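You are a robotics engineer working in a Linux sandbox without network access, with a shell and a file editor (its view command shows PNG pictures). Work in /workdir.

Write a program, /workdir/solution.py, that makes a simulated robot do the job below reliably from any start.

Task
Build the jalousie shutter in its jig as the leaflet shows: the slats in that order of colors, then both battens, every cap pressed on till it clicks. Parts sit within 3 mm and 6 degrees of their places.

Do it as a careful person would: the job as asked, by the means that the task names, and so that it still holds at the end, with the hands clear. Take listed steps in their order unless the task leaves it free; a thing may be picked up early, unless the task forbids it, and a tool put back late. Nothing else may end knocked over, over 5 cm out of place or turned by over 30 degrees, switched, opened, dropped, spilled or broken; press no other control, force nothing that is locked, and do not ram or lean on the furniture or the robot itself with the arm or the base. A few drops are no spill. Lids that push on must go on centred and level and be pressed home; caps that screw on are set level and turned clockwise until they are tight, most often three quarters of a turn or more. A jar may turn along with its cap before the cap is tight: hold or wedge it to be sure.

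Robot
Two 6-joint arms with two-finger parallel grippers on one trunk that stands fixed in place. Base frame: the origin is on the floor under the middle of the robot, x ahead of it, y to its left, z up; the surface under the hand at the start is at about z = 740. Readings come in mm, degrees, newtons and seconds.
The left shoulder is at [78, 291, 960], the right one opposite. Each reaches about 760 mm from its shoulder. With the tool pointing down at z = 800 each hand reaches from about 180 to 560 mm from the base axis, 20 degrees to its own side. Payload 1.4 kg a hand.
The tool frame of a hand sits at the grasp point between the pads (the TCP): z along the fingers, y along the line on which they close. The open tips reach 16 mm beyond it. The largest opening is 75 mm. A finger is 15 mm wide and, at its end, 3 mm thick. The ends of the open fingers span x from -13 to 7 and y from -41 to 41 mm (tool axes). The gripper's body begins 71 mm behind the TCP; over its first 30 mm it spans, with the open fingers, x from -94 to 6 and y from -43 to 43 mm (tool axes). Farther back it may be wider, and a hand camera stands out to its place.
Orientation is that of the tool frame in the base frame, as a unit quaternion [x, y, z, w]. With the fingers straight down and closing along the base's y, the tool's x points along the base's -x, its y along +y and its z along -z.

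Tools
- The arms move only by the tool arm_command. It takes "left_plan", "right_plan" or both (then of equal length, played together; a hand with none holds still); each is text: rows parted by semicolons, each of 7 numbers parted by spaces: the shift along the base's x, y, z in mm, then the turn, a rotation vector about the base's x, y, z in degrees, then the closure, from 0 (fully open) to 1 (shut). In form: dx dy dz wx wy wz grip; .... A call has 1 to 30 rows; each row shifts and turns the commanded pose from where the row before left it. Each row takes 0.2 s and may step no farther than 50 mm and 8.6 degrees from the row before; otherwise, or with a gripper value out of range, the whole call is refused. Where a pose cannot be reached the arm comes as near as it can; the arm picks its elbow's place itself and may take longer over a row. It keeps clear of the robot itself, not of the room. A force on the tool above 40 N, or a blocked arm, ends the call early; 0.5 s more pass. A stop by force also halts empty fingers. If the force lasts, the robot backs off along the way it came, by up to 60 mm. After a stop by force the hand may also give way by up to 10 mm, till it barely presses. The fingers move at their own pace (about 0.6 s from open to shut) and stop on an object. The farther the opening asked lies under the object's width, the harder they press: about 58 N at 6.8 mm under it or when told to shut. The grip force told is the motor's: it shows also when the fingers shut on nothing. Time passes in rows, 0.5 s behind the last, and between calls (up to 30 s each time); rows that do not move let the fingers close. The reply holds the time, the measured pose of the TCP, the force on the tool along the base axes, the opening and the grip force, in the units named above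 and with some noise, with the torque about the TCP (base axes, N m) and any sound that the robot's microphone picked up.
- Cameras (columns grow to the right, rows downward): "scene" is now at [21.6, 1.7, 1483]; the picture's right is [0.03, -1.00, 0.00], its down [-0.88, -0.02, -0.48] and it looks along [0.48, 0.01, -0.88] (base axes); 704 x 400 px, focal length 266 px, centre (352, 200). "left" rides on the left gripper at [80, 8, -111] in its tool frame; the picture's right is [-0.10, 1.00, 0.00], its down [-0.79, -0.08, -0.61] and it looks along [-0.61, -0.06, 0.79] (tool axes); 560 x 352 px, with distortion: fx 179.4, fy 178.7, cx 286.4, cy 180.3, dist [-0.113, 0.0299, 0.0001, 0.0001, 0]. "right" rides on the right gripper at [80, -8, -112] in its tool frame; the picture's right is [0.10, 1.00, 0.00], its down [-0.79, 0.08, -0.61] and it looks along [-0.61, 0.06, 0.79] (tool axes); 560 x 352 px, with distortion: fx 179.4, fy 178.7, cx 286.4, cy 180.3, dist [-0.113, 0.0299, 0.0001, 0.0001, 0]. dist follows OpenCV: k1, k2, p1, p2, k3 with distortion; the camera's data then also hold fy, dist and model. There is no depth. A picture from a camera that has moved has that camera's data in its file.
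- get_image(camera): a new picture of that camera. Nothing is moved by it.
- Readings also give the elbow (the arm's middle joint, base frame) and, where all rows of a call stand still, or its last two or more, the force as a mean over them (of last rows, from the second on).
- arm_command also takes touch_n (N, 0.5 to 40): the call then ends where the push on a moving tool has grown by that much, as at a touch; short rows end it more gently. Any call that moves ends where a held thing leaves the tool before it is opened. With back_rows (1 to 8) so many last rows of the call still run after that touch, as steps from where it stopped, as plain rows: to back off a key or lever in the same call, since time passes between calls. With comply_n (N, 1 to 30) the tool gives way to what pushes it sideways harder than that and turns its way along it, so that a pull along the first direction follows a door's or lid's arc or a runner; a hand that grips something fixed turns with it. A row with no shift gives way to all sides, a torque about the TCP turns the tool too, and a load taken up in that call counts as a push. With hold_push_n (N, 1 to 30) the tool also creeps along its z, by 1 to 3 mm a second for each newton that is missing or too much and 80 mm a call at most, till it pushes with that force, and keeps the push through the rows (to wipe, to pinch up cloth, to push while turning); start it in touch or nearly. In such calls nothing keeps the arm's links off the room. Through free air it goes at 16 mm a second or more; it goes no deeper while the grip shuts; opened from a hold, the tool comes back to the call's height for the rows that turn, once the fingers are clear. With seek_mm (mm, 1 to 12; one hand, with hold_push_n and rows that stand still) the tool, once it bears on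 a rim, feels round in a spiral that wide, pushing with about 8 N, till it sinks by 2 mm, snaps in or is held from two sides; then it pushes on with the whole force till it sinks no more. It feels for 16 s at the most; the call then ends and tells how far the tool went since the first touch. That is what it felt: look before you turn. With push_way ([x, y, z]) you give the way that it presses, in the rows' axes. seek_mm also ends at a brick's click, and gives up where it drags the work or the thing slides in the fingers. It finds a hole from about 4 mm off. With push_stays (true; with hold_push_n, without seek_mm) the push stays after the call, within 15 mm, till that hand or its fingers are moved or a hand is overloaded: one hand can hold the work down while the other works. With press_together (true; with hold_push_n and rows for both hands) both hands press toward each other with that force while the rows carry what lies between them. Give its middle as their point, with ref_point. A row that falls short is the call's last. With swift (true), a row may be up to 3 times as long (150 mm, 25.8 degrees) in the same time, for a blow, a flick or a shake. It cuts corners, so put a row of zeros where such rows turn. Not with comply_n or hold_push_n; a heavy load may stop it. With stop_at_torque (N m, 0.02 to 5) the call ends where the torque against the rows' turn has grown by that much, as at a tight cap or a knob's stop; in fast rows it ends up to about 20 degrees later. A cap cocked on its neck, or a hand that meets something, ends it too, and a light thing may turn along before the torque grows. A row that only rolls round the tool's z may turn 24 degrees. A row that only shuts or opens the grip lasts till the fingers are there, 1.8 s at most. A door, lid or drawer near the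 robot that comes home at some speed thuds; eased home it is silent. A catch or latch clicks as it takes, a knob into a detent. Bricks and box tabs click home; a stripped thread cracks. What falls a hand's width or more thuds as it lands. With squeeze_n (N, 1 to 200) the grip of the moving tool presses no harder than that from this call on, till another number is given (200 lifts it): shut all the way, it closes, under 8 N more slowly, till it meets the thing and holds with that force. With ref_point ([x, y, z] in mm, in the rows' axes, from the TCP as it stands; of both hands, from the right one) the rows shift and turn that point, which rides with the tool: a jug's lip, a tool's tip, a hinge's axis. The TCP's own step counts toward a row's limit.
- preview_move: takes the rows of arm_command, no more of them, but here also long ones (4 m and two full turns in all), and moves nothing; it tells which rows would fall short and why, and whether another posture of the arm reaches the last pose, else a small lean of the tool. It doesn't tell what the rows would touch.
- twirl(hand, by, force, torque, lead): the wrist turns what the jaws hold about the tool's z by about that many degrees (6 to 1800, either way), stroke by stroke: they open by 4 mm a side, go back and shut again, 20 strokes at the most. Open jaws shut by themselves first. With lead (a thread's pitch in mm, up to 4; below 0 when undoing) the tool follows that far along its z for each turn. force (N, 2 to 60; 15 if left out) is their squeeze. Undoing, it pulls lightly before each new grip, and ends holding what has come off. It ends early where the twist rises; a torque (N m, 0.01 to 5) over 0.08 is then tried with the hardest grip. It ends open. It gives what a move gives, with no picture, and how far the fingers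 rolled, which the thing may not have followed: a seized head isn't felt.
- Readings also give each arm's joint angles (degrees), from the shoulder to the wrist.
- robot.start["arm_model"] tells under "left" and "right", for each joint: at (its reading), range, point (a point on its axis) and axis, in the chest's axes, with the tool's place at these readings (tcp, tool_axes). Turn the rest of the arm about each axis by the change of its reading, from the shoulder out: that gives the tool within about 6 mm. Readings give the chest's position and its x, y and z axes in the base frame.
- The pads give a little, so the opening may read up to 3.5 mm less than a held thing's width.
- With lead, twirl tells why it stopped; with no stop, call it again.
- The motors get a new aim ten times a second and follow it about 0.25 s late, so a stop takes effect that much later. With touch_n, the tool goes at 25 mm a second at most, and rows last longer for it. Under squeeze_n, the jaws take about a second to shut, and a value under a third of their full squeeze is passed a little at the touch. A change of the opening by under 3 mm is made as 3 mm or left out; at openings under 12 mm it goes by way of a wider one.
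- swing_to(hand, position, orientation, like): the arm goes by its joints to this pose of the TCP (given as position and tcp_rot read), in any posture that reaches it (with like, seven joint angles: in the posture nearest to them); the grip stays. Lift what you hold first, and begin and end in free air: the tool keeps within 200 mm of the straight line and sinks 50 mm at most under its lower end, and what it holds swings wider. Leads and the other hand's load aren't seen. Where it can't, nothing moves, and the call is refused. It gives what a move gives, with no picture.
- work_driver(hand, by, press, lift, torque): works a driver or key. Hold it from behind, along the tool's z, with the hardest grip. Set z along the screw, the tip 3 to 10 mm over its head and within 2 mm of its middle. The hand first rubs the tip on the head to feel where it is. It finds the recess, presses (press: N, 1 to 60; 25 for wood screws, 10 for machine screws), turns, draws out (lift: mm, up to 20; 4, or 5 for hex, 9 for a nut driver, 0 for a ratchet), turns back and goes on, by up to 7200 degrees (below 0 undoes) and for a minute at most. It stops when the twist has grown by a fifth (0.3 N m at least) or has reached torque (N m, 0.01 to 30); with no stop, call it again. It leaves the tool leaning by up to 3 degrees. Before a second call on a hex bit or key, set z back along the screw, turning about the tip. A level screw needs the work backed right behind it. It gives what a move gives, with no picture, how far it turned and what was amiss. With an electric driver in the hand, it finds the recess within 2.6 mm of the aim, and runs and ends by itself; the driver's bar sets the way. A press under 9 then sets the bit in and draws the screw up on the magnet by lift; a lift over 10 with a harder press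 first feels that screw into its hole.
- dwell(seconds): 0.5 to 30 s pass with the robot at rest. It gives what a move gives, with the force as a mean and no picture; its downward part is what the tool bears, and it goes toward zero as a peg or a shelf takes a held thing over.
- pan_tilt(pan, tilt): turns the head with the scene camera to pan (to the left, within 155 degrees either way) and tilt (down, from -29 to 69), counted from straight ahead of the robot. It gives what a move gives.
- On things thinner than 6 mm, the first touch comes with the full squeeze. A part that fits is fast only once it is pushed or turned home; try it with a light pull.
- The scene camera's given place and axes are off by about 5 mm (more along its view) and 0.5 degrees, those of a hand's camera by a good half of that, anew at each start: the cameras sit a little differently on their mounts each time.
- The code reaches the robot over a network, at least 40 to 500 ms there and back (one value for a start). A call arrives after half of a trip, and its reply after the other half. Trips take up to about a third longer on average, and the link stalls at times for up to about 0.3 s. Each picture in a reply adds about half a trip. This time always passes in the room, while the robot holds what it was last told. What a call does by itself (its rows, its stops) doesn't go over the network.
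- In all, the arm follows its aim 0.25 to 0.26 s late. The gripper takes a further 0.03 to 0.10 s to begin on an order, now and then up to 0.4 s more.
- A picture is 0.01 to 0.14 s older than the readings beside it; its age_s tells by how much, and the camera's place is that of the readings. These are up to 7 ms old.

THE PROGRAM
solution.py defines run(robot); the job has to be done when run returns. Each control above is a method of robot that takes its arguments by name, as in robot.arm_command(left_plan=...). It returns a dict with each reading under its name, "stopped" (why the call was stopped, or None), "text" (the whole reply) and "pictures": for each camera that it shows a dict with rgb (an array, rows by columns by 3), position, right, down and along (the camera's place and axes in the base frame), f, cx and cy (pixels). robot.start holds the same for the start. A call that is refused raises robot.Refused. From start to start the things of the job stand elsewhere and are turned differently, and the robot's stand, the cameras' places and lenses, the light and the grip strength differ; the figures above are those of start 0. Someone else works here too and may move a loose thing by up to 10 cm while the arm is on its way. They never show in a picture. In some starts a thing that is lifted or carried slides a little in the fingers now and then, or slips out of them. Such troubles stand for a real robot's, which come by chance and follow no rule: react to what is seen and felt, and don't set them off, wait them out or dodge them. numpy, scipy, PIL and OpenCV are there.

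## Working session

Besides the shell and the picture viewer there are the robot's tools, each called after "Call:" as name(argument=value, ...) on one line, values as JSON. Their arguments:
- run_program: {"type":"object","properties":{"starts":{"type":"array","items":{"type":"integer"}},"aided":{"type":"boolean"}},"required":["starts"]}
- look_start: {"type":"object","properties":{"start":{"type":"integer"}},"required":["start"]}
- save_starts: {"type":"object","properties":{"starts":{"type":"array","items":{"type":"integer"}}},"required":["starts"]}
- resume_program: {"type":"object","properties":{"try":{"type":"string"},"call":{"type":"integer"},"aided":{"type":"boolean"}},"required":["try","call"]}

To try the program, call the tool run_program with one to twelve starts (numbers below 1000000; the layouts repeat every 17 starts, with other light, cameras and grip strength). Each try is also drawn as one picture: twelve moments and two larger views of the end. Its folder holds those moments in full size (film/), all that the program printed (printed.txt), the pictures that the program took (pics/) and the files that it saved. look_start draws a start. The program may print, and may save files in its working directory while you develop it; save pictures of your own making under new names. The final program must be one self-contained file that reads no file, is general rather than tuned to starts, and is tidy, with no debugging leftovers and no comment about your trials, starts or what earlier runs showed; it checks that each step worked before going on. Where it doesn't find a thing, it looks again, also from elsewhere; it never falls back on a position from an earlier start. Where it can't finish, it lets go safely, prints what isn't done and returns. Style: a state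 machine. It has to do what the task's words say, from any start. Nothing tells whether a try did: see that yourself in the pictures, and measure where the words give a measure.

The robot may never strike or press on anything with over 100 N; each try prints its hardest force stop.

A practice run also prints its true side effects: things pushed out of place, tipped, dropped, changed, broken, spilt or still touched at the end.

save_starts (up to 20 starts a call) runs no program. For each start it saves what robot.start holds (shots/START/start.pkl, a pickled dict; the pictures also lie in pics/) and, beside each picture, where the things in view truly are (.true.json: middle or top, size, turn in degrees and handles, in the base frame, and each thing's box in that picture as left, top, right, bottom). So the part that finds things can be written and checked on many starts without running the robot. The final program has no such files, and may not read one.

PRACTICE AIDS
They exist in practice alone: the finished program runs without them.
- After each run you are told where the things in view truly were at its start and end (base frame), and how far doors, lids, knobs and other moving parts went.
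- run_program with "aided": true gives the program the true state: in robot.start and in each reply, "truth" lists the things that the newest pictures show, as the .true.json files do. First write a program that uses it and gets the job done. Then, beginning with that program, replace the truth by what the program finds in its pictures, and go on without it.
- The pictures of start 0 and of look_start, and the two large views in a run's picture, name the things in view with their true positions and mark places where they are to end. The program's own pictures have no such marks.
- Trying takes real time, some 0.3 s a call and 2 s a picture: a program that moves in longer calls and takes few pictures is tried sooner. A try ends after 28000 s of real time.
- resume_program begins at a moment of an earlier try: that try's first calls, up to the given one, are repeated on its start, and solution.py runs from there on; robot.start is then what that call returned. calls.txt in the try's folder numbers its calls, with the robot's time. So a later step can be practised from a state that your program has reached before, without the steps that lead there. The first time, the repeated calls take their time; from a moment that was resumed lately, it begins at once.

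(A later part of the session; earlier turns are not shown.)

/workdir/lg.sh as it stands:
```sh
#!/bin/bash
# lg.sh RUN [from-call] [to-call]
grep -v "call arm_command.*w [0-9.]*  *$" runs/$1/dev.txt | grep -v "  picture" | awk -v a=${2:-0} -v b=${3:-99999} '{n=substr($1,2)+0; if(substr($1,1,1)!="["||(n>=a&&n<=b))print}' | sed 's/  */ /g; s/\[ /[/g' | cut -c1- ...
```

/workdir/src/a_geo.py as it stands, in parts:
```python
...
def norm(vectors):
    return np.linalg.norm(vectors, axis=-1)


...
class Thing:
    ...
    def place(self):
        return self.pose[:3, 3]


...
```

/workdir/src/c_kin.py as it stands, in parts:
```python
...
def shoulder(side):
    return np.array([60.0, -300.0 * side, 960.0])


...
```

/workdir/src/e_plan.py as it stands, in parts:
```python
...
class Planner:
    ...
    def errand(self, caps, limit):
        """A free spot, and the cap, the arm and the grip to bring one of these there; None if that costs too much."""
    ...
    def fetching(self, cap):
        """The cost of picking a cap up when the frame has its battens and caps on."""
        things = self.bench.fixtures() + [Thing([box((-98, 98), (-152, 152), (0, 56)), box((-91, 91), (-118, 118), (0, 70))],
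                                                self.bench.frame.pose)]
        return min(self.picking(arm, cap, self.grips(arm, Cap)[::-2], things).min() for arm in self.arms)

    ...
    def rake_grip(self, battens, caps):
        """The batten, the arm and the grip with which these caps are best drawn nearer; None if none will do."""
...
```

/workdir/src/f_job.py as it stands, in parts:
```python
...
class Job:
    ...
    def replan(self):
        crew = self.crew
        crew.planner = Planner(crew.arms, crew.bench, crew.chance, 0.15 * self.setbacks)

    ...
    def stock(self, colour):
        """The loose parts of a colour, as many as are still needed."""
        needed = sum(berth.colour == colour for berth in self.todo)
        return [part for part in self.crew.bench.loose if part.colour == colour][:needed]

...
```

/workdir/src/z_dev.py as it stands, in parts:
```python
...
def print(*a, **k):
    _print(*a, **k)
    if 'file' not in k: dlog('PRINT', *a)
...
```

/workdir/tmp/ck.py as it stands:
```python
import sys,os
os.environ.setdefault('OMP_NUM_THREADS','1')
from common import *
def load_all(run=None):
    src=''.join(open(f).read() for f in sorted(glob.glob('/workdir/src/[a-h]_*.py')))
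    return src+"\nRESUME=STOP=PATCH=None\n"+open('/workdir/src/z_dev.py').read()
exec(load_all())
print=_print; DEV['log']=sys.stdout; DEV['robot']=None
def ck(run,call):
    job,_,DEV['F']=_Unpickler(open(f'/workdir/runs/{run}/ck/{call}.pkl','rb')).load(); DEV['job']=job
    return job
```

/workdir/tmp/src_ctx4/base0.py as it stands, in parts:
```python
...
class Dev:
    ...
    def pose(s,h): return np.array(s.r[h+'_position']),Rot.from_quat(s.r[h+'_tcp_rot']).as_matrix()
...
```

View /workdir/runs/015_start5/film.png

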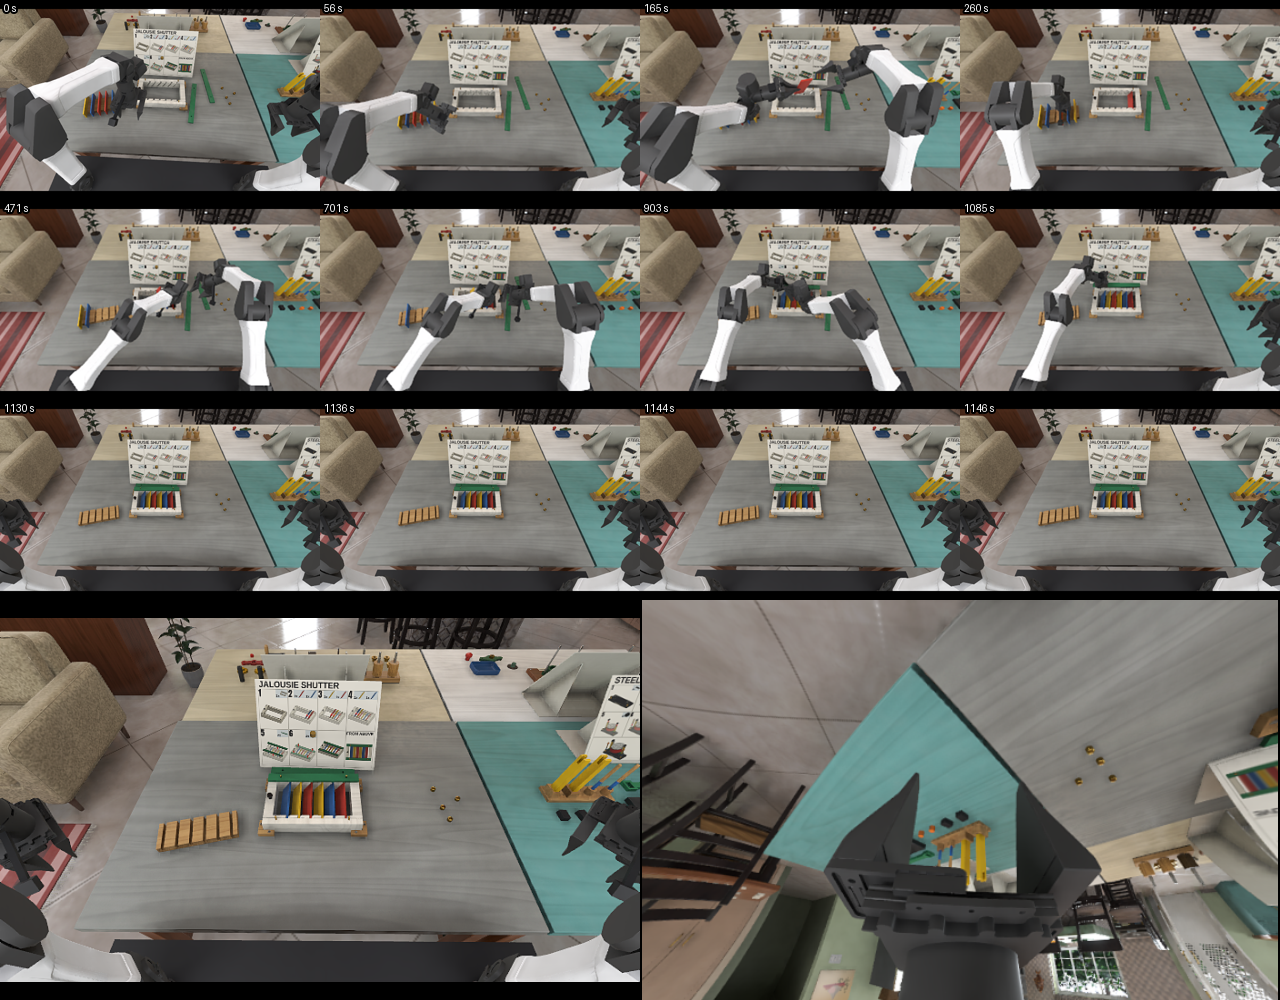

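```bash
cd /workdir && grep -n "STATE" runs/015_start5/dev.txt | grep batten | head -3; ./lg.sh 015_start5 | grep -v " Frame n" | sed 's/ sd .*//' | awk '/STATE choose the far/{f=1} f' | grep -v "stock" | head -170 | cut -c1-190
```

```text
738:[317 815s/798s] STATE choose the far batten left
740:[317 815s/799s] STATE pick the far batten right
767:[325 836s/814s] STATE carry the far batten right
[317 815s/798s] STATE choose the far batten left
[317 815s/799s] chose right [692. -293. 744.] pad [-20. 0. 2.] z [0.64 0. -0.77] cost [11.56]
[317 815s/799s] STATE pick the far batten right
[319 822s/803s] f167 Batten n=64 share=0.70 [(64, 91)] moved [0.49 0.18 -0.17 0.01 -0.19 -0.16]
[319 822s/803s] locate True [97.9 -316. 4.3] truth err [-4.1 -0. 0.3]
[319 822s/803s] f168 Batten n=47 share=1.00 [(47, 47)] moved [0.79 0.58 -0.35 -0.13 0.11 0.13]
[319 822s/803s] locate True [-46.4 -204.8 4.2] truth err [0.6 0.2 0.2]
[319 822s/804s] f169 Cap n=0 share=0.00 [(0, 0)] moved [0. 0. 0. 0. 0. 0.]
[319 822s/804s] locate False [-50.3 -439. 7. ] truth err [0.7 -1. -0. ]
[319 822s/804s] f170 Cap n=26 share=1.00 [(26, 26)] moved [-0.62 0.57 -0.19 -0.01 0. 0.03]
[319 822s/804s] locate True [75.7 -414.1 6.8] truth err [1.7 -0.1 -0.2]
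[319 822s/804s] f171 Cap n=0 share=0.00 [(0, 0)] moved [0. 0. 0. 0. 0. 0.]
[319 822s/804s] locate False [-3.3 -426.7 7. ] truth err [0.7 0.3 -0. ]
[319 822s/804s] f172 Cap n=5 share=0.71 [(5, 7)] moved [0.69 0.2 -0.82 -0.18 0.01 -0.83]
[319 822s/804s] locate False [33.2 -487.6 7. ] truth err [1.2 -1.6 -0. ]
[321 828s/807s] settled right [-0.13 0.44 0.2 0.25 -0.06 -0.06] q [0. 62. 65. 13. 85. -3.]
[322 828s/808s] f173 Batten n=54 share=0.56 [(54, 96)] moved [-4.57 -0.39 -0.21 -0.16 -0.04 -0. ]
[322 828s/808s] locate True [90.8 -316.9 4.1] truth err [-11.2 -0.9 0.1]
[323 831s/810s] settled right [-0.53 0.07 -0.18 -0.16 -0.15 -0.15] q [0. 62. 69. 8. 86. -3.]
[325 836s/814s] line end right [-1.29 0.29 -0.91 -0.03 0.8 0.01]
[325 836s/814s] STATE carry the far batten right
[325 836s/814s] STATE hand_over the far batten right
[329 851s/827s] settled left [0.49 -0.36 -1.64 0.16 -0.19 0.07] q [14. -8. 114. 22. 50. -78.]
[330 851s/829s] f175 Batten n=71 share=0.78 [(71, 91)] moved [-1.89 9.68 0.77 -0.29 -0.04 0.12]
[330 851s/829s] locate True [-122.7 -4.6 282.8] truth err [0.3 -1.6 -1.2]
[331 855s/831s] settled left [-0.55 0.13 0.09 -0.26 -0.12 -0.09] q [16. -5. 115. 17. 51. -76.]
[332 855s/832s] f177 Batten n=83 share=0.86 [(83, 96)] moved [-0.42 0.45 0.72 -0.14 -0.21 -0.03]
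[332 855s/832s] locate True [-123.2 -4.2 283.5] truth err [0.8 -1.2 -0.5]
[334 860s/837s] settled left [0.31 0.11 0.86 0.29 0.03 0.16] q [19. -1. 114. 13. 54. -74.]
[337 867s/842s] line end right [-0.16 -0.33 1.49 0.12 -0.08 -0.09]
[338 873s/848s] STATE carry the far batten left
[338 873s/848s] STATE present the far batten left
[342 885s/860s] f180 Batten n=87 share=0.84 [(73, 90), (11, 14)] moved [0.7 0.18 -2.27 2.39 2.78 0.68]
[342 885s/860s] locate True [80.8 0.8 89.9] truth err [-0.2 -1.2 -0.1] in berth axes [0.84 1.65 38.41 3.16 -3.11 0.91]
[342 885s/860s] STATE align the far batten left
[343 888s/863s] settled left [0.16 0.07 -0.51 0.56 -0.03 0.25] q [8. 72. 44. 27. 36. -73.]
[345 888s/865s] f182 Batten n=85 share=0.81 [(80, 91), (5, 14)] moved [2.23 0.72 -1.38 0.2 5.14 0.99]
[345 888s/865s] locate True [84.2 0.1 68.7] truth err [1.2 -0.9 -1.3] in berth axes [0.1 -1.69 17.18 5.14 -0.84 1.07]
[346 892s/869s] settled left [0.42 0.17 -0.72 -0.12 -0.14 -0.05] q [8. 68. 54. 17. 35. -74.]
[348 892s/872s] f184 Batten n=69 share=0.68 [(56, 87), (13, 14)] moved [0.3 -0.23 0.16 0.8 -2.96 0.31]
[348 892s/872s] locate True [82.4 0.1 69.7] truth err [1.4 -0.9 -0.3] in berth axes [0.05 0.07 18.21 -3.07 -0.56 0.3 ]
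[353 905s/883s] settled left [0.13 -0.65 0.03 0.21 0.02 -0.25] q [8. 71. 47. 24. 33. -74.]
[353 905s/883s] STATE insert the far batten left
[354 908s/887s] line end left [1.21 -1.38 3.92 -0.7 -0.47 -0.43]
[356 908s/889s] f186 Batten n=85 share=0.86 [(82, 85), (3, 14)] moved [0.75 -1.16 -0.69 -0.59 5.84 0.12]
[356 908s/889s] locate True [83.5 -2.3 64.5] truth err [2.5 -2.3 -1.5] in berth axes [-2.32 -0.96 12.98 5.27 1.34 -0.28]
[356 908s/889s] PRINT insert: the far batten has not gone in at both ends
[356 908s/889s] STATE recover the far batten left
[357 912s/893s] line end left [-2.01 0.52 -0.6 -0.23 0.52 -0.03]
[357 912s/893s] STATE carry the far batten left
[357 912s/893s] STATE present the far batten left
[362 928s/908s] f189 Batten n=80 share=0.80 [(66, 86), (14, 14)] moved [-2.52 0.79 1.01 -0.03 -4.94 -0.95]
[362 928s/908s] locate True [79.7 1.4 95.8] truth err [0.7 -0.6 -0.2] in berth axes [1.44 2.79 44.29 -4.83 0.08 -0.99]
[362 928s/908s] STATE align the far batten left
[363 933s/911s] settled left [-0.12 0.19 -0.37 -0.06 0.33 0.06] q [8. 70. 50. 21. 35. -73.]
[365 933s/914s] f191 Batten n=75 share=0.77 [(63, 83), (12, 14)] moved [0.26 -0.2 0.27 -0.07 -0.19 0.1 ]
[365 933s/914s] locate True [82.4 -0.9 71. ] truth err [0.4 -1.9 0. ] in berth axes [-0.95 0.08 19.55 0.15 0.06 0.09]
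[369 943s/921s] settled left [0.35 -0.16 -0.06 -0.23 -0.01 0. ] q [8. 70. 49. 21. 34. -74.]
[369 943s/921s] STATE insert the far batten left
[370 946s/926s] line end left [0.1 -1.88 1.74 -1.04 -0.34 -0.74]
[372 946s/930s] f193 Batten n=131 share=0.79 [(57, 78), (74, 88)] moved [-0.06 -0.5 1.26 -1.25 0.73 -0.24]
[372 946s/930s] locate True [82.5 -1.8 64.6] truth err [1.5 -1.8 -0.4] in berth axes [-1.82 0.04 13.08 0.22 2.27 -0.92]
[372 946s/930s] PRINT insert: the far batten has not gone in at both ends
[372 946s/930s] STATE recover the far batten left
[373 951s/936s] line end left [-0.79 -1.04 2.14 -0.5 0.19 -0.55]
[373 951s/936s] STATE carry the far batten left
[373 951s/936s] STATE present the far batten left
[378 966s/952s] f196 Batten n=135 share=0.69 [(78, 96), (57, 99)] moved [1. 0.26 -2.92 0.42 10.29 0.52]
[378 966s/952s] locate True [80.6 0. 88. ] truth err [1.6 -2. -3. ] in berth axes [0. 1.95 36.51 10.92 -0.46 0.41]
[378 966s/952s] STATE align the far batten left
[379 972s/956s] settled left [-0.73 -0.02 -0.55 0.01 -0.04 -0.19] q [8. 63. 68. 1. 36. -77.]
[381 972s/959s] f198 Batten n=87 share=0.45 [(32, 96), (56, 97)] moved [-0.49 0.47 0.51 0.14 -2.35 -0.03]
[381 972s/959s] locate False [80.9 0.6 71. ] truth err [1.9 -2.4 -3. ] in berth axes [0.58 1.62 19.51 -0.03 -0.09 -0.31]
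[381 972s/961s] f199 Batten n=89 share=0.47 [(19, 72), (70, 116)] moved [18.1 4.77 -15.91 6.49 1.85 7.43]
[381 972s/961s] locate False [80.9 0.6 71. ] truth err [1.9 -2.4 -3. ] in berth axes [0.58 1.62 19.51 -0.03 -0.09 -0.31]
[381 972s/964s] f200 Batten n=88 share=0.44 [(36, 95), (52, 105)] moved [0.42 5.66 -0.24 0.23 1.09 -0.37]
[381 972s/964s] locate False [80.9 0.6 71. ] truth err [1.9 -2.4 -3. ] in berth axes [0.58 1.62 19.51 -0.03 -0.09 -0.31]
[381 972s/964s] PRINT align: the part is not seen in the hand
[381 972s/964s] STATE recover the far batten left
[382 981s/970s] call arm_command left 9 F [-0.9, 0.7, 0.0] w 0.0 stopped in row 1 (left hand): the held thing left the tool; the commanded pose is now the measured one ['stopped in row 1 (le
[382 981s/970s] PRINT recover: stopped in row 1 (left hand): the held thing left the tool; the commanded pose is now the measured one
[382 981s/970s] STATE recover the far batten left
[383 983s/971s] STATE inspect the far batten left
[384 984s/971s] call swing_to left 1 F [-0.6, -0.6, 0.3] w 6.0 
[393 1025s/995s] f203 Batten n=18 share=0.08 [(8, 114), (10, 115)] moved [0.03 -1.48 5.4 -0.04 -0.6 -0.98]
[393 1025s/995s] f204 Batten n=18 share=0.08 [(9, 114), (9, 115)] moved [-0.04 -0.27 3.13 0.11 -0.06 -0.41]
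[393 1025s/995s] f205 Batten n=19 share=0.08 [(9, 114), (10, 115)] moved [-0.19 -1.47 -1.04 0.07 -0.34 -0.98]
[393 1025s/996s] f206 Batten n=16 share=0.07 [(7, 116), (9, 116)] moved [0.17 -0.01 4.61 0.84 0.21 0.01]
[393 1025s/996s] PRINT inspect: the far batten is not in its place
[393 1025s/996s] verdict recover
[393 1025s/996s] STATE recover the far batten left
[393 1025s/996s] STATE survey the far batten left
[394 1025s/998s] STATE choose the far batten left
[394 1025s/998s] chose right [545. -181. 744.] pad [20. 0. 2.] z [0.41 0. -0.91] cost [12.02]
[394 1025s/998s] STATE pick the far batten right
[396 1034s/1003s] f209 Batten n=79 share=0.99 [(79, 80)] moved [-0.72 -0.01 -0.13 -0. 0.02 0.36]
[396 1034s/1003s] locate True [-48.6 -205.1 4.4] 
[398 1039s/1005s] settled right [-1.39 0.05 -1.74 0.71 0.61 -0.76] q [14. 54. 73. 30. 97. 23.]
[399 1039s/1006s] f211 Batten n=81 share=0.99 [(81, 82)] moved [1.08 -0.1 -0.2 -0.04 -0.18 -0.03]
[399 1039s/1006s] locate True [-50.5 -204.7 4.2] 
[400 1042s/1008s] settled right [0.1 -0.34 -0.27 0.14 0.27 -0.41] q [15. 56. 75. 27. 98. 23.]
[402 1046s/1011s] line end right [-2.04 -1.72 -0.46 -0.25 0.89 0.14]
[402 1046s/1011s] STATE carry the far batten right
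[402 1046s/1012s] STATE hand_over the far batten right
[405 1060s/1022s] settled left [-0.17 -0.34 -0.16 -0.1 -0.17 -0.02] q [18. 35. 122. -60. 46. 87.]
[406 1060s/1023s] f213 Batten n=103 share=0.94 [(103, 110)] moved [1.38 -3.04 0.68 0.08 -0.14 -0.49]
[406 1060s/1023s] locate True [-29.5 -103.7 192. ] 
[407 1063s/1026s] settled left [0.56 0.2 -0.24 -0.1 0. -0.19] q [21. 39. 115. -56. 48. 88.]
[408 1063s/1027s] f215 Batten n=78 share=0.72 [(78, 109)] moved [0.71 -0.4 0.34 0.31 -0.23 0.11]
[408 1063s/1027s] locate True [-28.8 -104.1 192.4] 
[409 1067s/1030s] settled left [-0.24 -0.28 -0.11 0.16 0.25 -0.07] q [23. 42. 109. -53. 50. 88.]
[412 1074s/1035s] line end right [-1.59 -1.71 -0.42 -0.11 0.12 0.13]
[413 1079s/1039s] STATE carry the far batten left
[413 1079s/1039s] STATE present the far batten left
[417 1093s/1052s] f218 Batten n=149 share=0.83 [(71, 78), (78, 101)] moved [-0.04 -0.17 0.37 -0.19 2.58 -0.17]
[417 1093s/1052s] locate True [80.1 0.5 92.2] in berth axes [1.07 2.39 40.7 3.33 -0.11 -0.03]
[417 1093s/1052s] STATE align the far batten left
[418 1096s/1055s] settled left [-0.26 0.31 -0.87 0.12 0.07 0.17] q [11. 69. 44. 31. 47. -72.]
[420 1096s/1057s] f220 Batten n=149 share=0.75 [(78, 97), (71, 101)] moved [-0.15 -0.9 -0.16 -0.03 -1.46 0.02]
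[420 1096s/1057s] locate True [81.8 -0.9 70.4] in berth axes [-0.36 0.68 18.91 -1.4 -0.16 0.01]
[420 1096s/1057s] STATE insert the far batten left
[421 1101s/1062s] line end left [0.13 -0.93 1.9 -0.26 -0.35 -0.35]
[423 1101s/1066s] f222 Batten n=153 share=0.81 [(78, 91), (75, 99)] moved [0.26 0.53 0.4 -0.08 0.34 0.1 ]
[423 1101s/1066s] locate True [81.8 -1.1 62.2] in berth axes [-0.61 0.66 10.73 -0.14 0.24 -0.29]
[424 1104s/1069s] line end left [0.82 -0.79 2.14 -0.23 -0.26 -0.33]
[426 1108s/1074s] line end left [0.04 -0.45 2.01 -0.08 0.03 -0.06]
[426 1108s/1074s] STATE check the far batten left
[428 1108s/1076s] f224 Batten n=199 share=0.91 [(111, 115), (88, 103)] moved [0.4 -0.14 0.24 0.02 0.68 -0.17]
[428 1108s/1076s] verdict survey
[428 1108s/1076s] STATE survey the far batten left
[431 1122s/1083s] STATE choose the near batten left
[431 1122s/1084s] PRINT choose: no grip brings a part to the near batten
[431 1122s/1084s] STATE recover the near batten left
[431 1122s/1084s] STATE survey the near batten left
[432 1122s/1086s] STATE choose the near batten left
[432 1122s/1086s] PRINT choose: no grip brings a part to the near batten
[432 1122s/1086s] STATE recover the near batten left
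[432 1122s/1086s] STATE survey the near batten left
[433 1122s/1088s] STATE choose the near batten left
[433 1122s/1088s] PRINT choose: no grip brings a part to the near batten
[433 1122s/1088s] STATE recover the near batten left
[433 1122s/1088s] STATE survey the near batten left
[434 1122s/1090s] STATE choose the near batten left
[434 1122s/1090s] PRINT choose: no grip brings a part to the near batten
[434 1122s/1090s] STATE recover the near batten left
[434 1122s/1090s] STATE survey the near batten left
[435 1122s/1092s] STATE choose the near batten left
[435 1122s/1093s] PRINT choose: no grip brings a part to the near batten
[435 1122s/1093s] STATE recover the near batten left
[435 1122s/1093s] STATE survey the near batten left
[436 1122s/1095s] STATE choose the near batten left
[436 1122s/1095s] PRINT choose: no grip brings a part to the near batten
[436 1122s/1095s] STATE recover the near batten left
[436 1122s/1095s] STATE survey the near batten left
[437 1122s/1097s] STATE choose the near batten left
[437 1122s/1097s] PRINT choose: no grip brings a part to the near batten
[437 1122s/1097s] STATE recover the near batten left
[437 1122s/1097s] STATE survey the near batten left
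[438 1122s/1099s] STATE choose the near batten left
[438 1122s/1099s] PRINT choose: no grip brings a part to the near batten
[438 1122s/1099s] STATE recover the near batten left
[438 1122s/1099s] STATE survey the near batten left
[439 1122s/1102s] STATE choose the near batten left
[439 1122s/1102s] PRINT choose: no grip brings a part to the near batten
[439 1122s/1102s] STATE recover the near batten left
[439 1122s/1102s] STATE survey the near batten left
[440 1122s/1104s] STATE choose the near batten left
[440 1122s/1104s] PRINT choose: no grip brings a part to the near batten
[440 1122s/1104s] STATE recover the near batten left
[440 1122s/1104s] STATE survey the near batten left
```

```bash
cd /workdir && cat ovz.py; python3 - <<'E'
import cv2,numpy as np
ims=[cv2.imread(f'runs/015_start5/ov/f{n:03d}.jpg') for n in (193,196,198)]
im=np.hstack(ims); print(im.shape)
cv2.imwrite('tmp/z.png',cv2.resize(im,None,fx=0.6,fy=0.6,interpolation=cv2.INTER_AREA))
E
```

```text
import cv2,numpy as np,sys
# ovz.py run fNNN[:view[:x0,y0,x1,y1]] ... -> tmp/z.png ; crops around the marked points
run=sys.argv[1]; out=[]; S=420
for a in sys.argv[2:]:
    im=cv2.imread(f'runs/{run}/ov/f{int(a):03d}.jpg'); h=704 if im.shape[1]==1120 else 800
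    for k in range(im.shape[0]//h):
        v=im[k*h:(k+1)*h]; b,g,r=[v[...,i].astype(int) for i in range(3)]
        m=((g>190)&(r<110)&(b<110))|((r>190)&(b>190)&(g<110)); m[:24]=0
        ys,xs=np.nonzero(m)
        if len(xs)<3: c=cv2.resize(v,(S,S))
        else:
            x0,x1=np.percentile(xs,(1,99)); y0,y1=np.percentile(ys,(1,99)); s=int(max(x1-x0,y1-y0,70)/2+22); cx,cy=int((x0+x1)/2),int((y0+y1)/2)
            p=cv2.copyMakeBorder(v,s,s,s,s,cv2.BORDER_CONSTANT); c=cv2.resize(p[cy:cy+2*s,cx:cx+2*s],(S,S),interpolation=cv2.INTER_CUBIC)
        cv2.putText(c,f'{a}.{k}',(3,14),0,.5,(0,255,255),1); out.append(c)
cols=min(len(out),4 if len(out)>6 or len(out)==4 else 3); out+=[out[0]*0]*(-len(out)%cols)
cv2.imwrite('tmp/z.png',np.vstack([np.hstack(out[i:i+cols]) for i in range(0,len(out),cols)]))
(1408, 3360, 3)
```

View /workdir/tmp/z.png

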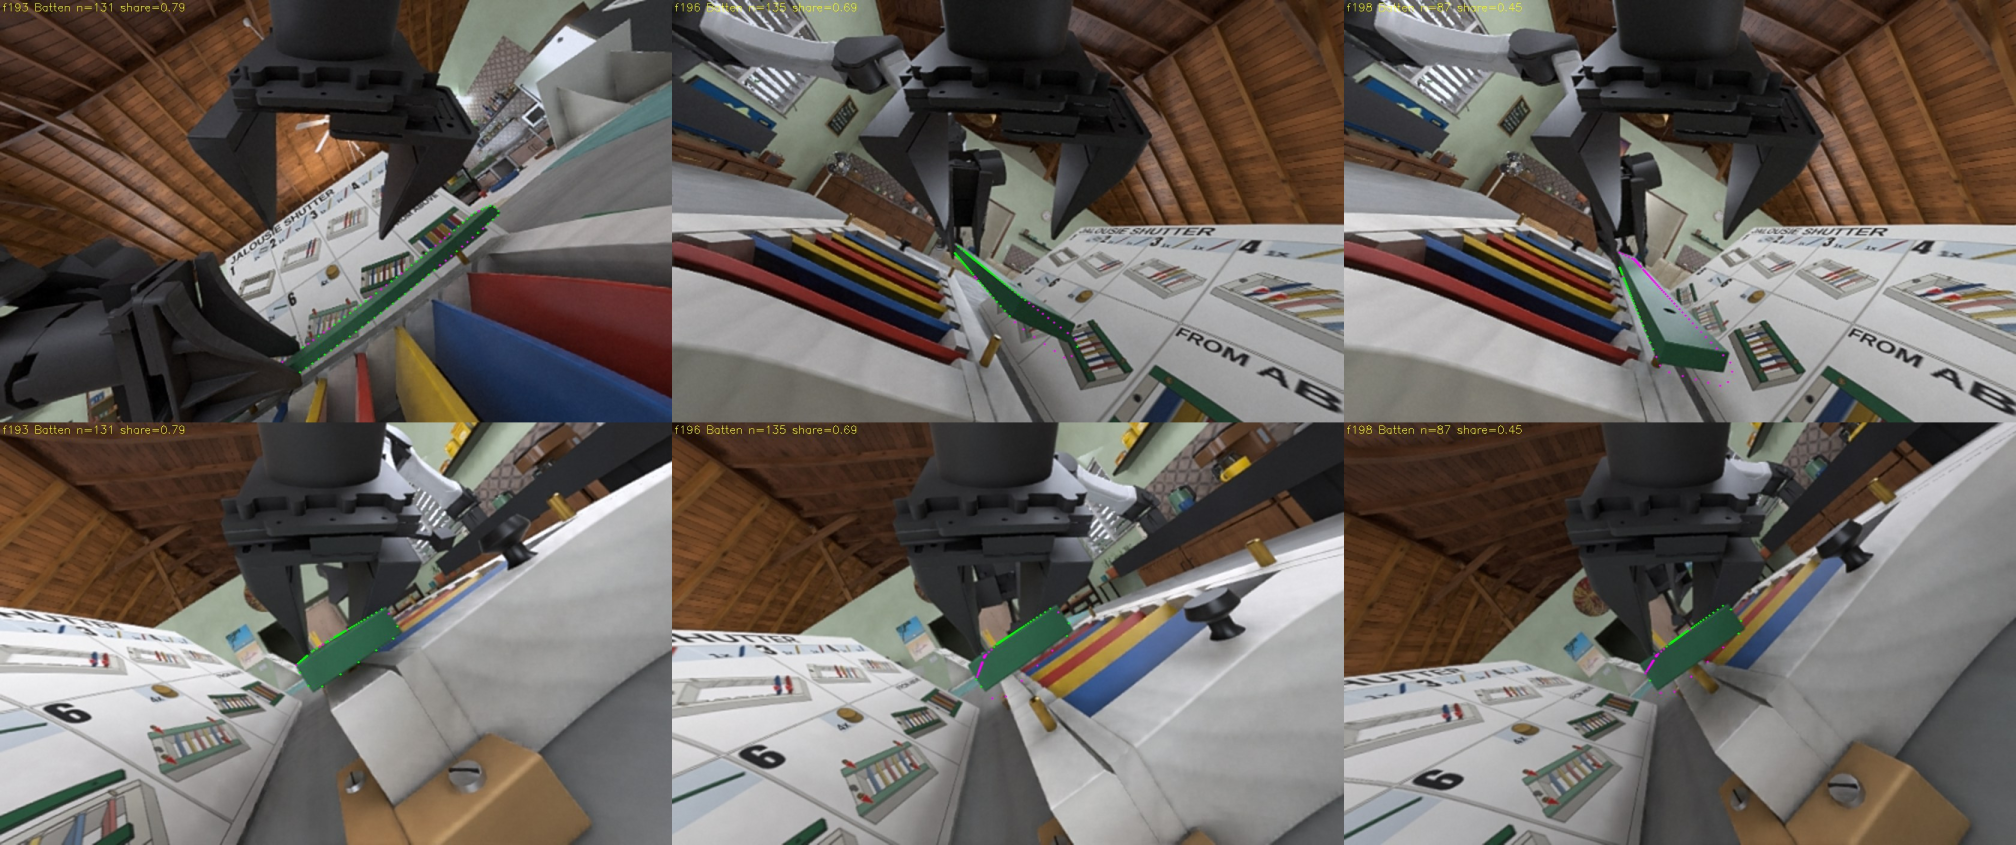

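```bash
cd /workdir && grep "^\[\(33[5-9]\|34[0-9]\|35[0-9]\|36[0-9]\|37[0-9]\|38[0-2]\) " runs/015_start5/dev.txt | grep "call arm_command left" | cut -c1-100; ./lg.sh 015_start7 | grep -v " Frame n" | sed 's/ sd .*//' | awk '/STATE choose the far/{f=1} f' | grep -v "Cap n=\|Batten n=" | head -150 | cut -c1-170
```

```text
[335 862s/838s]       call arm_command left 4  F [2.3, 1.1, 2.8] w 30.5  
[339 877s/852s]       call arm_command left 16  F [-5.3, 0.2, 0.8] w 30.2  
[343 888s/863s]       call arm_command left 9  F [-12.2, 0.5, 2.3] w 30.2  
[346 892s/869s]       call arm_command left 10  F [4.2, -0.7, 1.9] w 30.2  
[349 896s/876s]       call arm_command left 8  F [-14.5, 0.4, 3.2] w 30.2  
[350 899s/878s]       call arm_command left 7  F [-12.9, 0.1, 2.8] w 30.2  
[351 901s/880s]       call arm_command left 7  F [-6.1, -0.8, 1.9] w 30.2  
[352 903s/881s]       call arm_command left 7  F [-0.9, -0.2, 2.8] w 30.2  
[353 905s/883s]       call arm_command left 7  F [-6.9, 0.0, 2.3] w 30.2  
[354 908s/887s]       call arm_command left 11  F [-0.8, 1.3, 3.7] w 30.2  
[357 912s/893s]       call arm_command left 9  F [-13.6, 1.2, 0.7] w 30.2  
[359 922s/900s]       call arm_command left 9  F [13.4, -1.9, -0.1] w 30.2  
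[363 933s/911s]       call arm_command left 10  F [-0.1, -0.8, 2.7] w 30.2  
[366 937s/916s]       call arm_command left 7  F [-0.8, -0.5, 2.6] w 30.2  
[367 939s/918s]       call arm_command left 7  F [-12.6, 0.3, 2.6] w 30.2  
[368 941s/920s]       call arm_command left 7  F [-6.0, 0.2, 2.6] w 30.2  
[369 943s/921s]       call arm_command left 7  F [-1.9, -0.2, 3.4] w 30.2  
[370 946s/926s]       call arm_command left 11  F [-12.7, 0.4, 2.9] w 30.2  
[373 951s/936s]       call arm_command left 9  F [12.1, -1.8, -1.1] w 30.2  
[375 960s/943s]       call arm_command left 7  F [-15.6, 2.1, 1.6] w 30.2  
[379 972s/956s]       call arm_command left 14  F [-12.6, 2.9, 3.4] w 30.0  
[382 981s/970s]       call arm_command left 9  F [-0.9, 0.7, 0.0] w 0.0 stopped in row 1 (left hand)
[309 688s/658s] STATE choose the far batten left
[309 688s/659s] chose right [598. -317. 744.] pad [-140. 0. 2.] z [0.74 0. -0.67] cost [5.58]
[309 688s/659s] STATE pick the far batten right
[311 694s/662s] locate True [-6.9 -247.3 4.5] truth err [1.1 -0.3 0.5]
[311 694s/663s] locate True [-150.4 -380. 4.5] truth err [3.6 -2. 0.5]
[311 694s/663s] locate True [-32.7 -181.5 6.5] truth err [4.3 0.5 -0.5]
[311 694s/663s] locate True [84.6 -348.6 6.5] truth err [8.6 -4.6 -0.5]
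[311 694s/663s] locate True [194.9 -252.2 6.7] truth err [-2.1 -0.2 -0.3]
[313 698s/665s] settled right [0.15 0.67 -0.86 0.46 -0.14 0.03] q [2. 25. 146. -40. 96. -1.]
[314 698s/666s] locate True [-6.4 -247.7 3.4] truth err [1.6 -0.7 -0.6]
[315 701s/667s] settled right [-0.45 -0.6 0.39 0.41 -0.19 0.15] q [2. 30. 146. -45. 96. -2.]
[317 705s/671s] line end right [-0.37 1.85 -0.44 -0.04 0.85 0.33]
[317 705s/671s] STATE carry the far batten right
[317 705s/671s] STATE hand_over the far batten right
[320 717s/681s] settled left [0.06 0. 2.43 0.03 -0.16 0.06] q [-9. 39. 53. 64. 28. 11.]
[321 717s/682s] locate True [-87. 125.8 214.9] truth err [1. -1.2 -0.1]
[322 720s/684s] settled left [-0.92 -0.05 -0.71 -0.09 0.17 -0.02] q [-6. 42. 56. 55. 28. 17.]
[323 720s/685s] locate True [-86.7 125.5 215. ] truth err [0.3 -1.5 0. ]
[324 723s/687s] settled left [0.43 -0.32 0.33 0.04 0.22 0.11] q [-3. 42. 58. 48. 29. 21.]
[327 728s/692s] line end right [1.3 0.54 1.14 -0.13 0.07 0.04]
[328 734s/698s] STATE carry the far batten left
[328 734s/698s] STATE present the far batten left
[332 745s/713s] locate True [79.3 1.2 85.8] truth err [0.3 0.2 -0.2] in berth axes [1.24 3.18 34.3 0.48 -0.32 0.55]
[332 745s/713s] STATE align the far batten left
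[334 750s/718s] settled left [0.28 0.43 -0.21 -0.03 -0.25 -0.07] q [7. 85. 62. -58. 46. 94.]
[336 750s/720s] locate True [82.9 -0.3 72.4] truth err [0.9 -0.3 -0.6] in berth axes [-0.28 -0.41 20.89 0.17 0.07 -0.04]
[336 750s/720s] STATE insert the far batten left
[337 754s/725s] line end left [0.97 0.35 7.02 -0.54 -0.98 0.13]
[337 754s/725s] PRINT insert: the far batten does not go in
[337 754s/725s] STATE recover the far batten left
[338 756s/727s] line end left [-0.54 0.13 -3.96 0.18 0.54 0.2 ]
[338 756s/727s] STATE carry the far batten left
[338 756s/727s] STATE present the far batten left
[343 770s/741s] locate True [82.4 0. 90.7] truth err [0.4 0. -0.3] in berth axes [0.02 0.12 39.23 0.31 -0.07 0.12]
[343 770s/741s] STATE align the far batten left
[344 774s/743s] settled left [-0.26 0.43 0.61 0.11 0.05 -0.04] q [7. 85. 62. -58. 46. 93.]
[346 774s/746s] locate True [82.2 -1.7 72.8] truth err [0.2 -0.7 -0.2] in berth axes [-1.68 0.3 21.35 0.72 0.07 -0.24]
[348 779s/750s] settled left [-0.01 0.25 0.11 0.13 -0.1 -0.14] q [7. 85. 62. -59. 46. 93.]
[350 779s/752s] locate True [82.8 -1.3 71.9] truth err [0.8 -0.3 -0.1] in berth axes [-1.3 -0.31 20.41 -0.04 -0.03 -0.14]
[352 784s/755s] settled left [0.29 0.16 0.39 0.13 0.03 0.06] q [7. 85. 62. -59. 46. 93.]
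[352 784s/755s] STATE insert the far batten left
[353 786s/758s] line end left [0.47 0.21 1.07 -0.57 -0.41 -0.07]
[355 786s/760s] locate True [83.4 -1. 62.4] truth err [0.4 -1. -0.6] in berth axes [-1.02 -0.92 10.94 -0.5 0.64 -0.09]
[356 788s/762s] line end left [0.25 0.25 -0.14 -0.52 -0.04 0.1 ]
[358 792s/769s] line end left [0.09 -0.63 0.66 -0.26 -0.04 -0.08]
[358 792s/769s] STATE check the far batten left
[360 792s/770s] verdict survey
[360 792s/770s] STATE survey the far batten left
[363 805s/779s] stock gr[-154, -379, 5] br[-136, -495, 7] br[78, -346, 7] br[-35, -181, 7] br[198, -255, 7]
[363 805s/779s] STATE choose the near batten left
[363 805s/779s] chose right [455. -449. 744.] pad [0. 0. 2.] z [0.41 0. -0.91] cost [2.02]
[363 805s/779s] STATE pick the near batten right
[365 810s/783s] locate True [-164.3 -376.7 4.7] truth err [-10.3 1.3 0.7]
[365 810s/783s] locate True [-132.1 -496.6 6.7] truth err [2.9 -2.6 -0.3]
[367 814s/786s] settled right [1.01 -0.14 1.03 -0.48 -0.16 -0.02] q [-22. 30. 118. 7. 86. -19.]
[368 814s/787s] locate True [-162.2 -377.6 4.9] truth err [-8.2 0.4 0.9]
[369 817s/788s] settled right [-0.22 0.52 0.49 -0.3 0.33 -0.01] q [-22. 33. 118. 4. 86. -19.]
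[371 821s/792s] line end right [-0.62 0.49 0.02 0.24 -0.27 0.16]
[371 821s/792s] STATE carry the near batten right
[371 821s/792s] STATE present the near batten right
[375 833s/806s] locate True [-83.6 5.2 91.9] truth err [0.4 -3.8 -1.1] in berth axes [5.22 1.15 40.44 -0.91 0.33 0.02]
[375 833s/806s] STATE align the near batten right
[376 837s/809s] settled right [-0.1 0.43 -1.21 0.16 0.05 -0.08] q [24. 53. 62. 54. 67. -71.]
[378 837s/810s] locate True [-82.5 2.9 70.5] truth err [0.5 -1.1 -0.5] in berth axes [2.86 -0. 19.02 1.67 -0.57 -0.18]
[381 844s/815s] settled right [-0.02 -0.21 -0.41 0.04 -0.01 -0.08] q [24. 52. 65. 51. 68. -71.]
[383 844s/817s] locate True [-82.5 -0.2 70.8] truth err [0.5 -0.2 -0.2] in berth axes [-0.22 0.01 19.34 0.21 0.04 -0.14]
[383 844s/817s] STATE insert the near batten right
[384 847s/821s] line end right [0.43 -0.94 1.35 -0.03 -0.19 0.16]
[386 847s/822s] locate True [-81.8 -0.8 60.1] truth err [0.2 -0.8 0.1] in berth axes [-0.8 -0.69 8.65 -1.22 0.07 0.08]
[387 849s/825s] line end right [0.49 -0.78 1.1 0.45 -0.06 0.23]
[389 852s/828s] line end right [-0.76 -0.82 -0.06 0.06 0.24 0.02]
[389 852s/828s] STATE check the near batten right
[391 852s/829s] verdict survey
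[391 852s/829s] STATE survey the near batten right
[394 865s/837s] stock br[-139, -495, 7] br[-36, -181, 7] br[75, -345, 7] br[196, -255, 7]
[394 865s/837s] STATE choose cap 1 right
[394 865s/837s] chose right [472. -565. 747.] pad [0. 0. 2.] z [0.64 0. -0.77] cost [2.61]
[394 865s/837s] STATE pick cap 1 right
[396 870s/840s] locate True [-131.8 -495.2 6.8] truth err [3.2 -1.2 -0.2]
[398 876s/844s] settled right [-0.05 -0.73 1.7 -0.02 0.08 0.15] q [-26. 40. 105. 3. 118. 30.]
[399 876s/844s] locate True [-133.6 -498.8 6.7] truth err [1.4 -4.8 -0.3]
[400 879s/846s] settled right [0.12 -0.52 0.03 -0.14 -0.06 -0.14] q [-27. 43. 106. -0. 117. 30.]
[402 883s/849s] line end right [-1.67 -0.79 -1.15 0.09 0.08 -0.24]
[402 883s/849s] STATE carry cap 1 right
[402 883s/849s] STATE present cap 1 right
[407 896s/864s] locate True [77.9 -109.8 97. ] truth err [-0.1 -0.8 -0. ] in berth axes [-4.59 0.2 33.99 0.68 1.39 -0.39]
[407 896s/864s] STATE align cap 1 right
[409 902s/869s] settled right [-0.37 -0.36 -0.81 -0.23 0.13 0.07] q [11. 62. 53. 23. 89. -11.]
[411 902s/870s] locate True [82.2 -110.3 72.7] truth err [0.2 -0.3 -0.3] in berth axes [-0.25 -0.29 9.72 -0.65 -0.24 -0.02]
[411 902s/870s] STATE press cap 1 right
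[412 905s/875s] line end right [-0.07 0.07 1.67 0.29 -0.17 -0. ]
[414 908s/881s] call arm_command right 3 F [-1.0, 0.0, 15.5] w 14.6 ['heard: snap']
[417 912s/886s] line end right [0.19 -1.55 -0.7 0.24 0.58 -0.27]
[417 912s/886s] STATE survey cap 1 right
[421 926s/895s] stock br[-35, -183, 7] br[75, -345, 7] br[195, -255, 7]
[421 926s/895s] STATE choose cap 2 right
[421 926s/895s] chose right [685. -413. 747.] pad [0. 0. 2.] z [0.82 0. -0.57] cost [6.01]
[421 926s/895s] STATE pick cap 2 right
[423 932s/899s] locate True [77.6 -345. 6.6] truth err [1.6 -1. -0.4]
[423 932s/899s] locate False [-35.1 -182.7 7. ] truth err [-118.1 -72.7 -56. ]
[423 932s/899s] locate True [200.2 -252. 6.3] truth err [3.2 0. -0.7]
[425 937s/901s] settled right [-1.07 -0.74 0.44 0.26 0.08 -0.23] q [-12. 56. 86. -19. 86. -10.]
[426 937s/902s] locate True [80. -344.7 5.9] truth err [4. -0.7 -1.1]
[427 939s/903s] settled right [0.02 -0.56 0.66 0.05 0.21 -0.06] q [-11. 59. 84. -20. 86. -10.]
[429 943s/906s] line end right [-1.35 0.66 -2.76 -0.04 0.32 0.09]
[429 943s/906s] STATE carry cap 2 right
[429 943s/906s] STATE present cap 2 right
[433 954s/918s] locate True [76.7 107.3 90.4] truth err [-0.3 -0.7 -0.6] in berth axes [-5.78 -2.67 27.41 -1.34 0.95 0.37]
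[433 954s/918s] STATE align cap 2 right
[436 961s/924s] settled right [0.26 -0.33 0.46 -0.14 0.15 -0.22] q [28. 76. 33. 13. 85. -10.]
[438 961s/926s] locate True [83.8 109.2 74.3] truth err [-0.2 -0.8 0.3] in berth axes [1.29 -0.8 11.27 0.19 -0.35 -0.17]
[441 968s/932s] settled right [-0.14 0.07 -0.68 -0.19 0.03 -0.12] q [28. 77. 31. 15. 85. -10.]
[443 968s/934s] locate True [83.2 110.2 72.9] truth err [0.2 0.2 -0.1] in berth axes [0.7 0.2 9.88 -0.51 0.83 -0.42]
[443 968s/934s] STATE press cap 2 right
[444 972s/940s] line end right [1.07 0.71 6.46 0.26 -0.33 0.05]
[444 972s/940s] PRINT press: cap 2 does not go over its pin
[444 972s/940s] STATE recover cap 2 right
[445 975s/943s] line end right [3.38 0.25 7.89 0.36 -0.66 -0.21]
[445 975s/943s] STATE carry cap 2 right
[445 975s/943s] STATE present cap 2 right
[450 989s/959s] locate True [81.6 108.7 93.3] truth err [-0.4 -0.3 0.3] in berth axes [-0.88 -1.35 30.27 1.46 -1.89 -2.58]
[450 989s/959s] STATE align cap 2 right
[450 989s/959s] PRINT align: the right arm cannot reach its pose
[450 989s/959s] STATE recover cap 2 right
[450 989s/959s] STATE carry cap 2 right
[450 989s/959s] STATE relay cap 2 right
[450 989s/959s] STATE set_down the table right
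[453 1003s/972s] settled right [0.76 -0.05 0.88 -0.1 -0.19 -0.11] q [21. 35. 128. -18. 46. -54.]
[454 1005s/974s] line end right [0.97 2.11 2.84 0.79 -0.51 0.22]
[456 1009s/976s] line end right [0.36 0.05 0.92 0.08 -0.26 0.01]
[456 1009s/976s] STATE survey the table right
[458 1015s/981s] stock br[-36, -181, 7] br[195, -255, 7] br[-191, 2, 7]
[458 1015s/981s] STATE choose cap 2 right
[458 1015s/981s] chose left [414. -69. 747.] pad [0. 0. 2.] z [0.78 0. -0.63] cost [3.47]
[458 1015s/981s] STATE pick cap 2 left
[460 1023s/985s] locate True [-192.1 0.4 6.7] truth err [0.9 -0.6 -0.3]
[463 1029s/989s] settled left [1.18 -0.65 0.44 -0.4 0.08 0.02] q [55. 40. 113. -21. 115. 27.]
[464 1029s/989s] locate True [-190.6 -0.3 6.2] truth err [2.4 -1.3 -0.8]
[466 1034s/992s] settled left [0.79 0.47 0.37 -0.05 -0. 0.05] q [55. 44. 113. -23. 115. 26.]
[468 1038s/995s] line end left [-1.25 0.69 -0.41 0.2 0.17 -0.08]
[468 1038s/995s] STATE carry cap 2 left
[468 1038s/995s] STATE present cap 2 left
[472 1049s/1008s] locate True [77.1 109.9 95.2] truth err [0.1 -0.1 0.2] in berth axes [-5.37 -0.06 32.2 0.02 0.53 -0.12]
[472 1049s/1008s] STATE align cap 2 left
[476 1058s/1018s] settled left [-0.37 0.07 0.34 0.13 -0.1 0.01] q [25. 65. 51. 12. 102. 13.]
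[478 1058s/1020s] locate True [81.9 109.3 74.9] truth err [-0.1 -0.7 0.9] in berth axes [-0.58 -0.71 11.92 -0.31 -0.38 -0.09]
[480 1063s/1024s] settled left [-0.31 0.39 -0.69 -0.13 0.12 -0.05] q [25. 66. 50. 13. 102. 13.]
[480 1063s/1024s] STATE press cap 2 left
[481 1067s/1030s] line end left [0.84 0.12 1.47 -0.09 0.01 -0.15]
[484 1070s/1039s] call arm_command left 3 F [-3.5, 1.2, 20.3] w 14.4 ['heard: snap']
```

View /workdir/runs/015_start7/film.png

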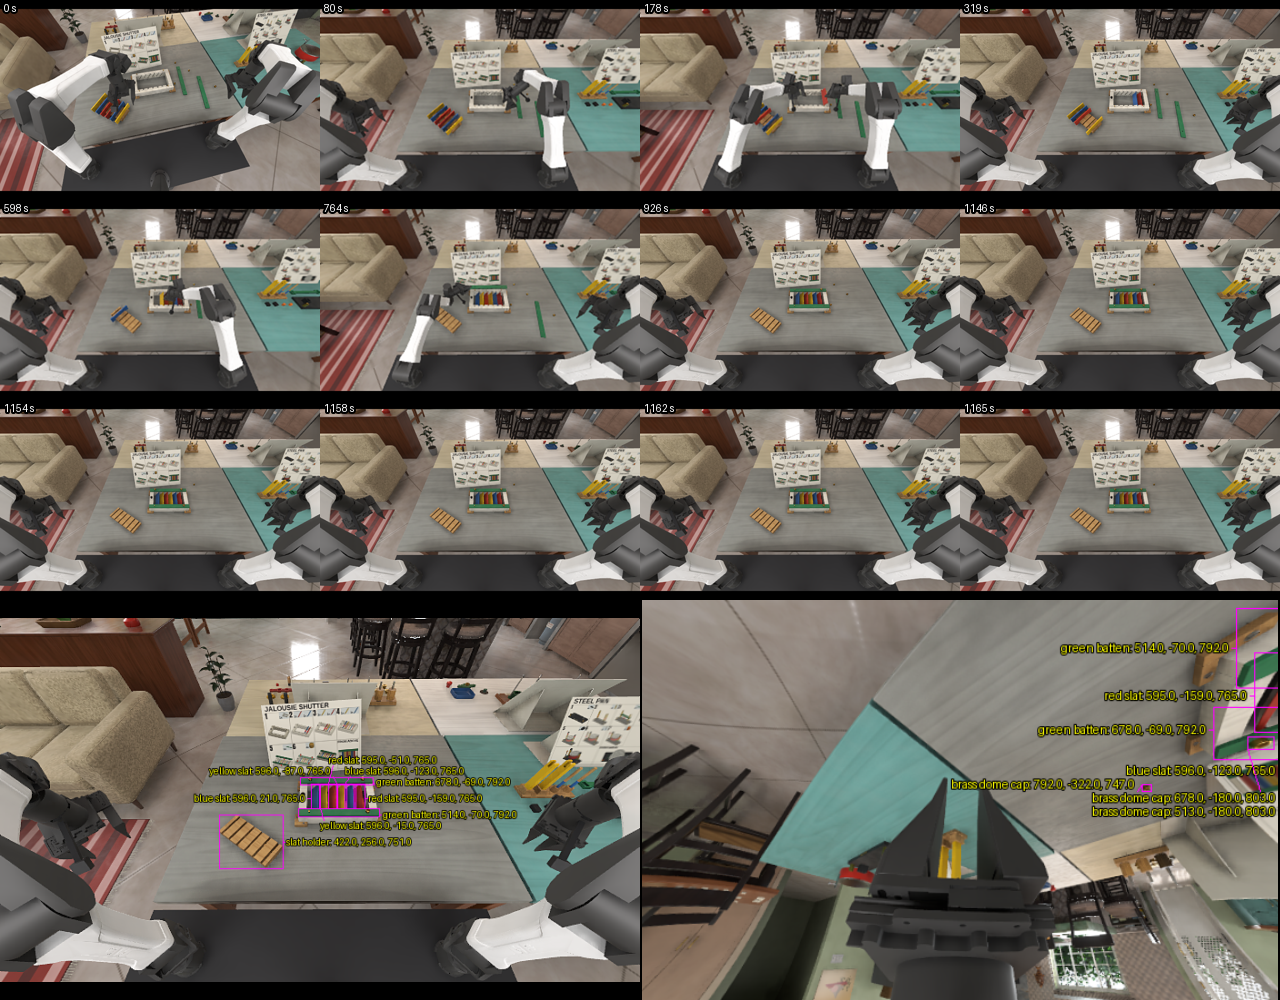

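```bash
cd /workdir/tmp && cat > t31.py <<'E'
exec(open('ck.py').read())
import time
job=ck('015_start7',309); job.replan(); P=job.crew.planner
print(job.crew.bench.frame.pose[:3,3])
for c in job.stock('brass'): print(c.place().round(), P.fetching(c), norm((c.place()-shoulder(1))[:2]))
caps=[c for c in job.stock('brass') if P.fetching(c)>3.5]
print(P.errand(caps,3.0))
t=time.time(); print(P.rake_grip(job.stock('green'),caps), time.time()-t)
for b in job.stock('green'): print(b.place().round(), b.pose[:3,0].round(2))
print(job.crew.bench.leaflet.pose)
E
python3 t31.py; cat t23.py; cd ..; ./lg.sh 015_start7 305 310 | grep stock
```

```text
[605.08 -68.75 740.  ]
[ 475. -566.  747.] 0.44456176858265983 492.6087861872839
[ 572. -251.  747.] 0.721088935825663 514.1830546338482
[ 687. -413.  747.] 0.5188477062831818 636.8447347205889
[ 806. -321.  747.] inf 746.0725691623345
None
(<__main__.Batten object at 0x7fa97139c440>, <__main__.Arm object at 0x7fa980cdc690>, <__main__.Grips object at 0x7fa9713a5790>) 0.6018857955932617
[ 598. -317.  744.] [-1.   0.1  0. ]
[ 453. -449.  744.] [-0.99  0.16  0.  ]
[[  0.85  -0.12   0.51 777.34]
 [  0.11   0.99   0.07  17.51]
 [ -0.52  -0.     0.86 749.32]
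 [  0.     0.     0.     1.  ]]
exec(open('t13.py').read().split("if __name__")[0])
def draw(b,extra=()):
    im=np.full((330,560,3),200,np.uint8); P=lambda p:np.c_[(560-p[:,1])*.5,(900-p[:,0])*.46].round().astype(np.int32)
    col=dict(red=(0,0,220),yellow=(0,200,230),blue=(200,80,0),green=(0,140,0),brass=(0,90,150),white=(255,255,255))
    for t in b.holders+b.fixtures()+b.loose+list(extra):
        for s in t.solids: cv2.fillConvexPoly(im,cv2.convexHull(P(carry(t.pose,s.corners))),col.get(t.colour,(120,120,120)))
    for sd in (1,-1):
        a=np.radians(np.arange(-80,80,2)); cv2.polylines(im,[P(shoulder(sd)[:2]+688*np.c_[np.cos(a),np.sin(a)])],False,(0,0,0))
    return im
if __name__=='__main__':
  ims=[]
  for s in (3,4,6,7,9,14):
    b,arms,pl,order=setup(s); im=draw(b); cv2.putText(im,str(s),(5,20),0,.7,(0,0,0),2); ims.append(im)
    print(s,[(p.colour[0],*p.place()[:2].round().astype(int).tolist()) for p in b.loose if s==4 or not isinstance(p,Slat)])
  tile(ims,2)
[309 688s/658s] stock gr[-10, -248, 4] gr[-157, -379, 5] br[-136, -495, 7] br[-36, -181, 7] br[77, -345, 7] br[198, -255, 7]
```

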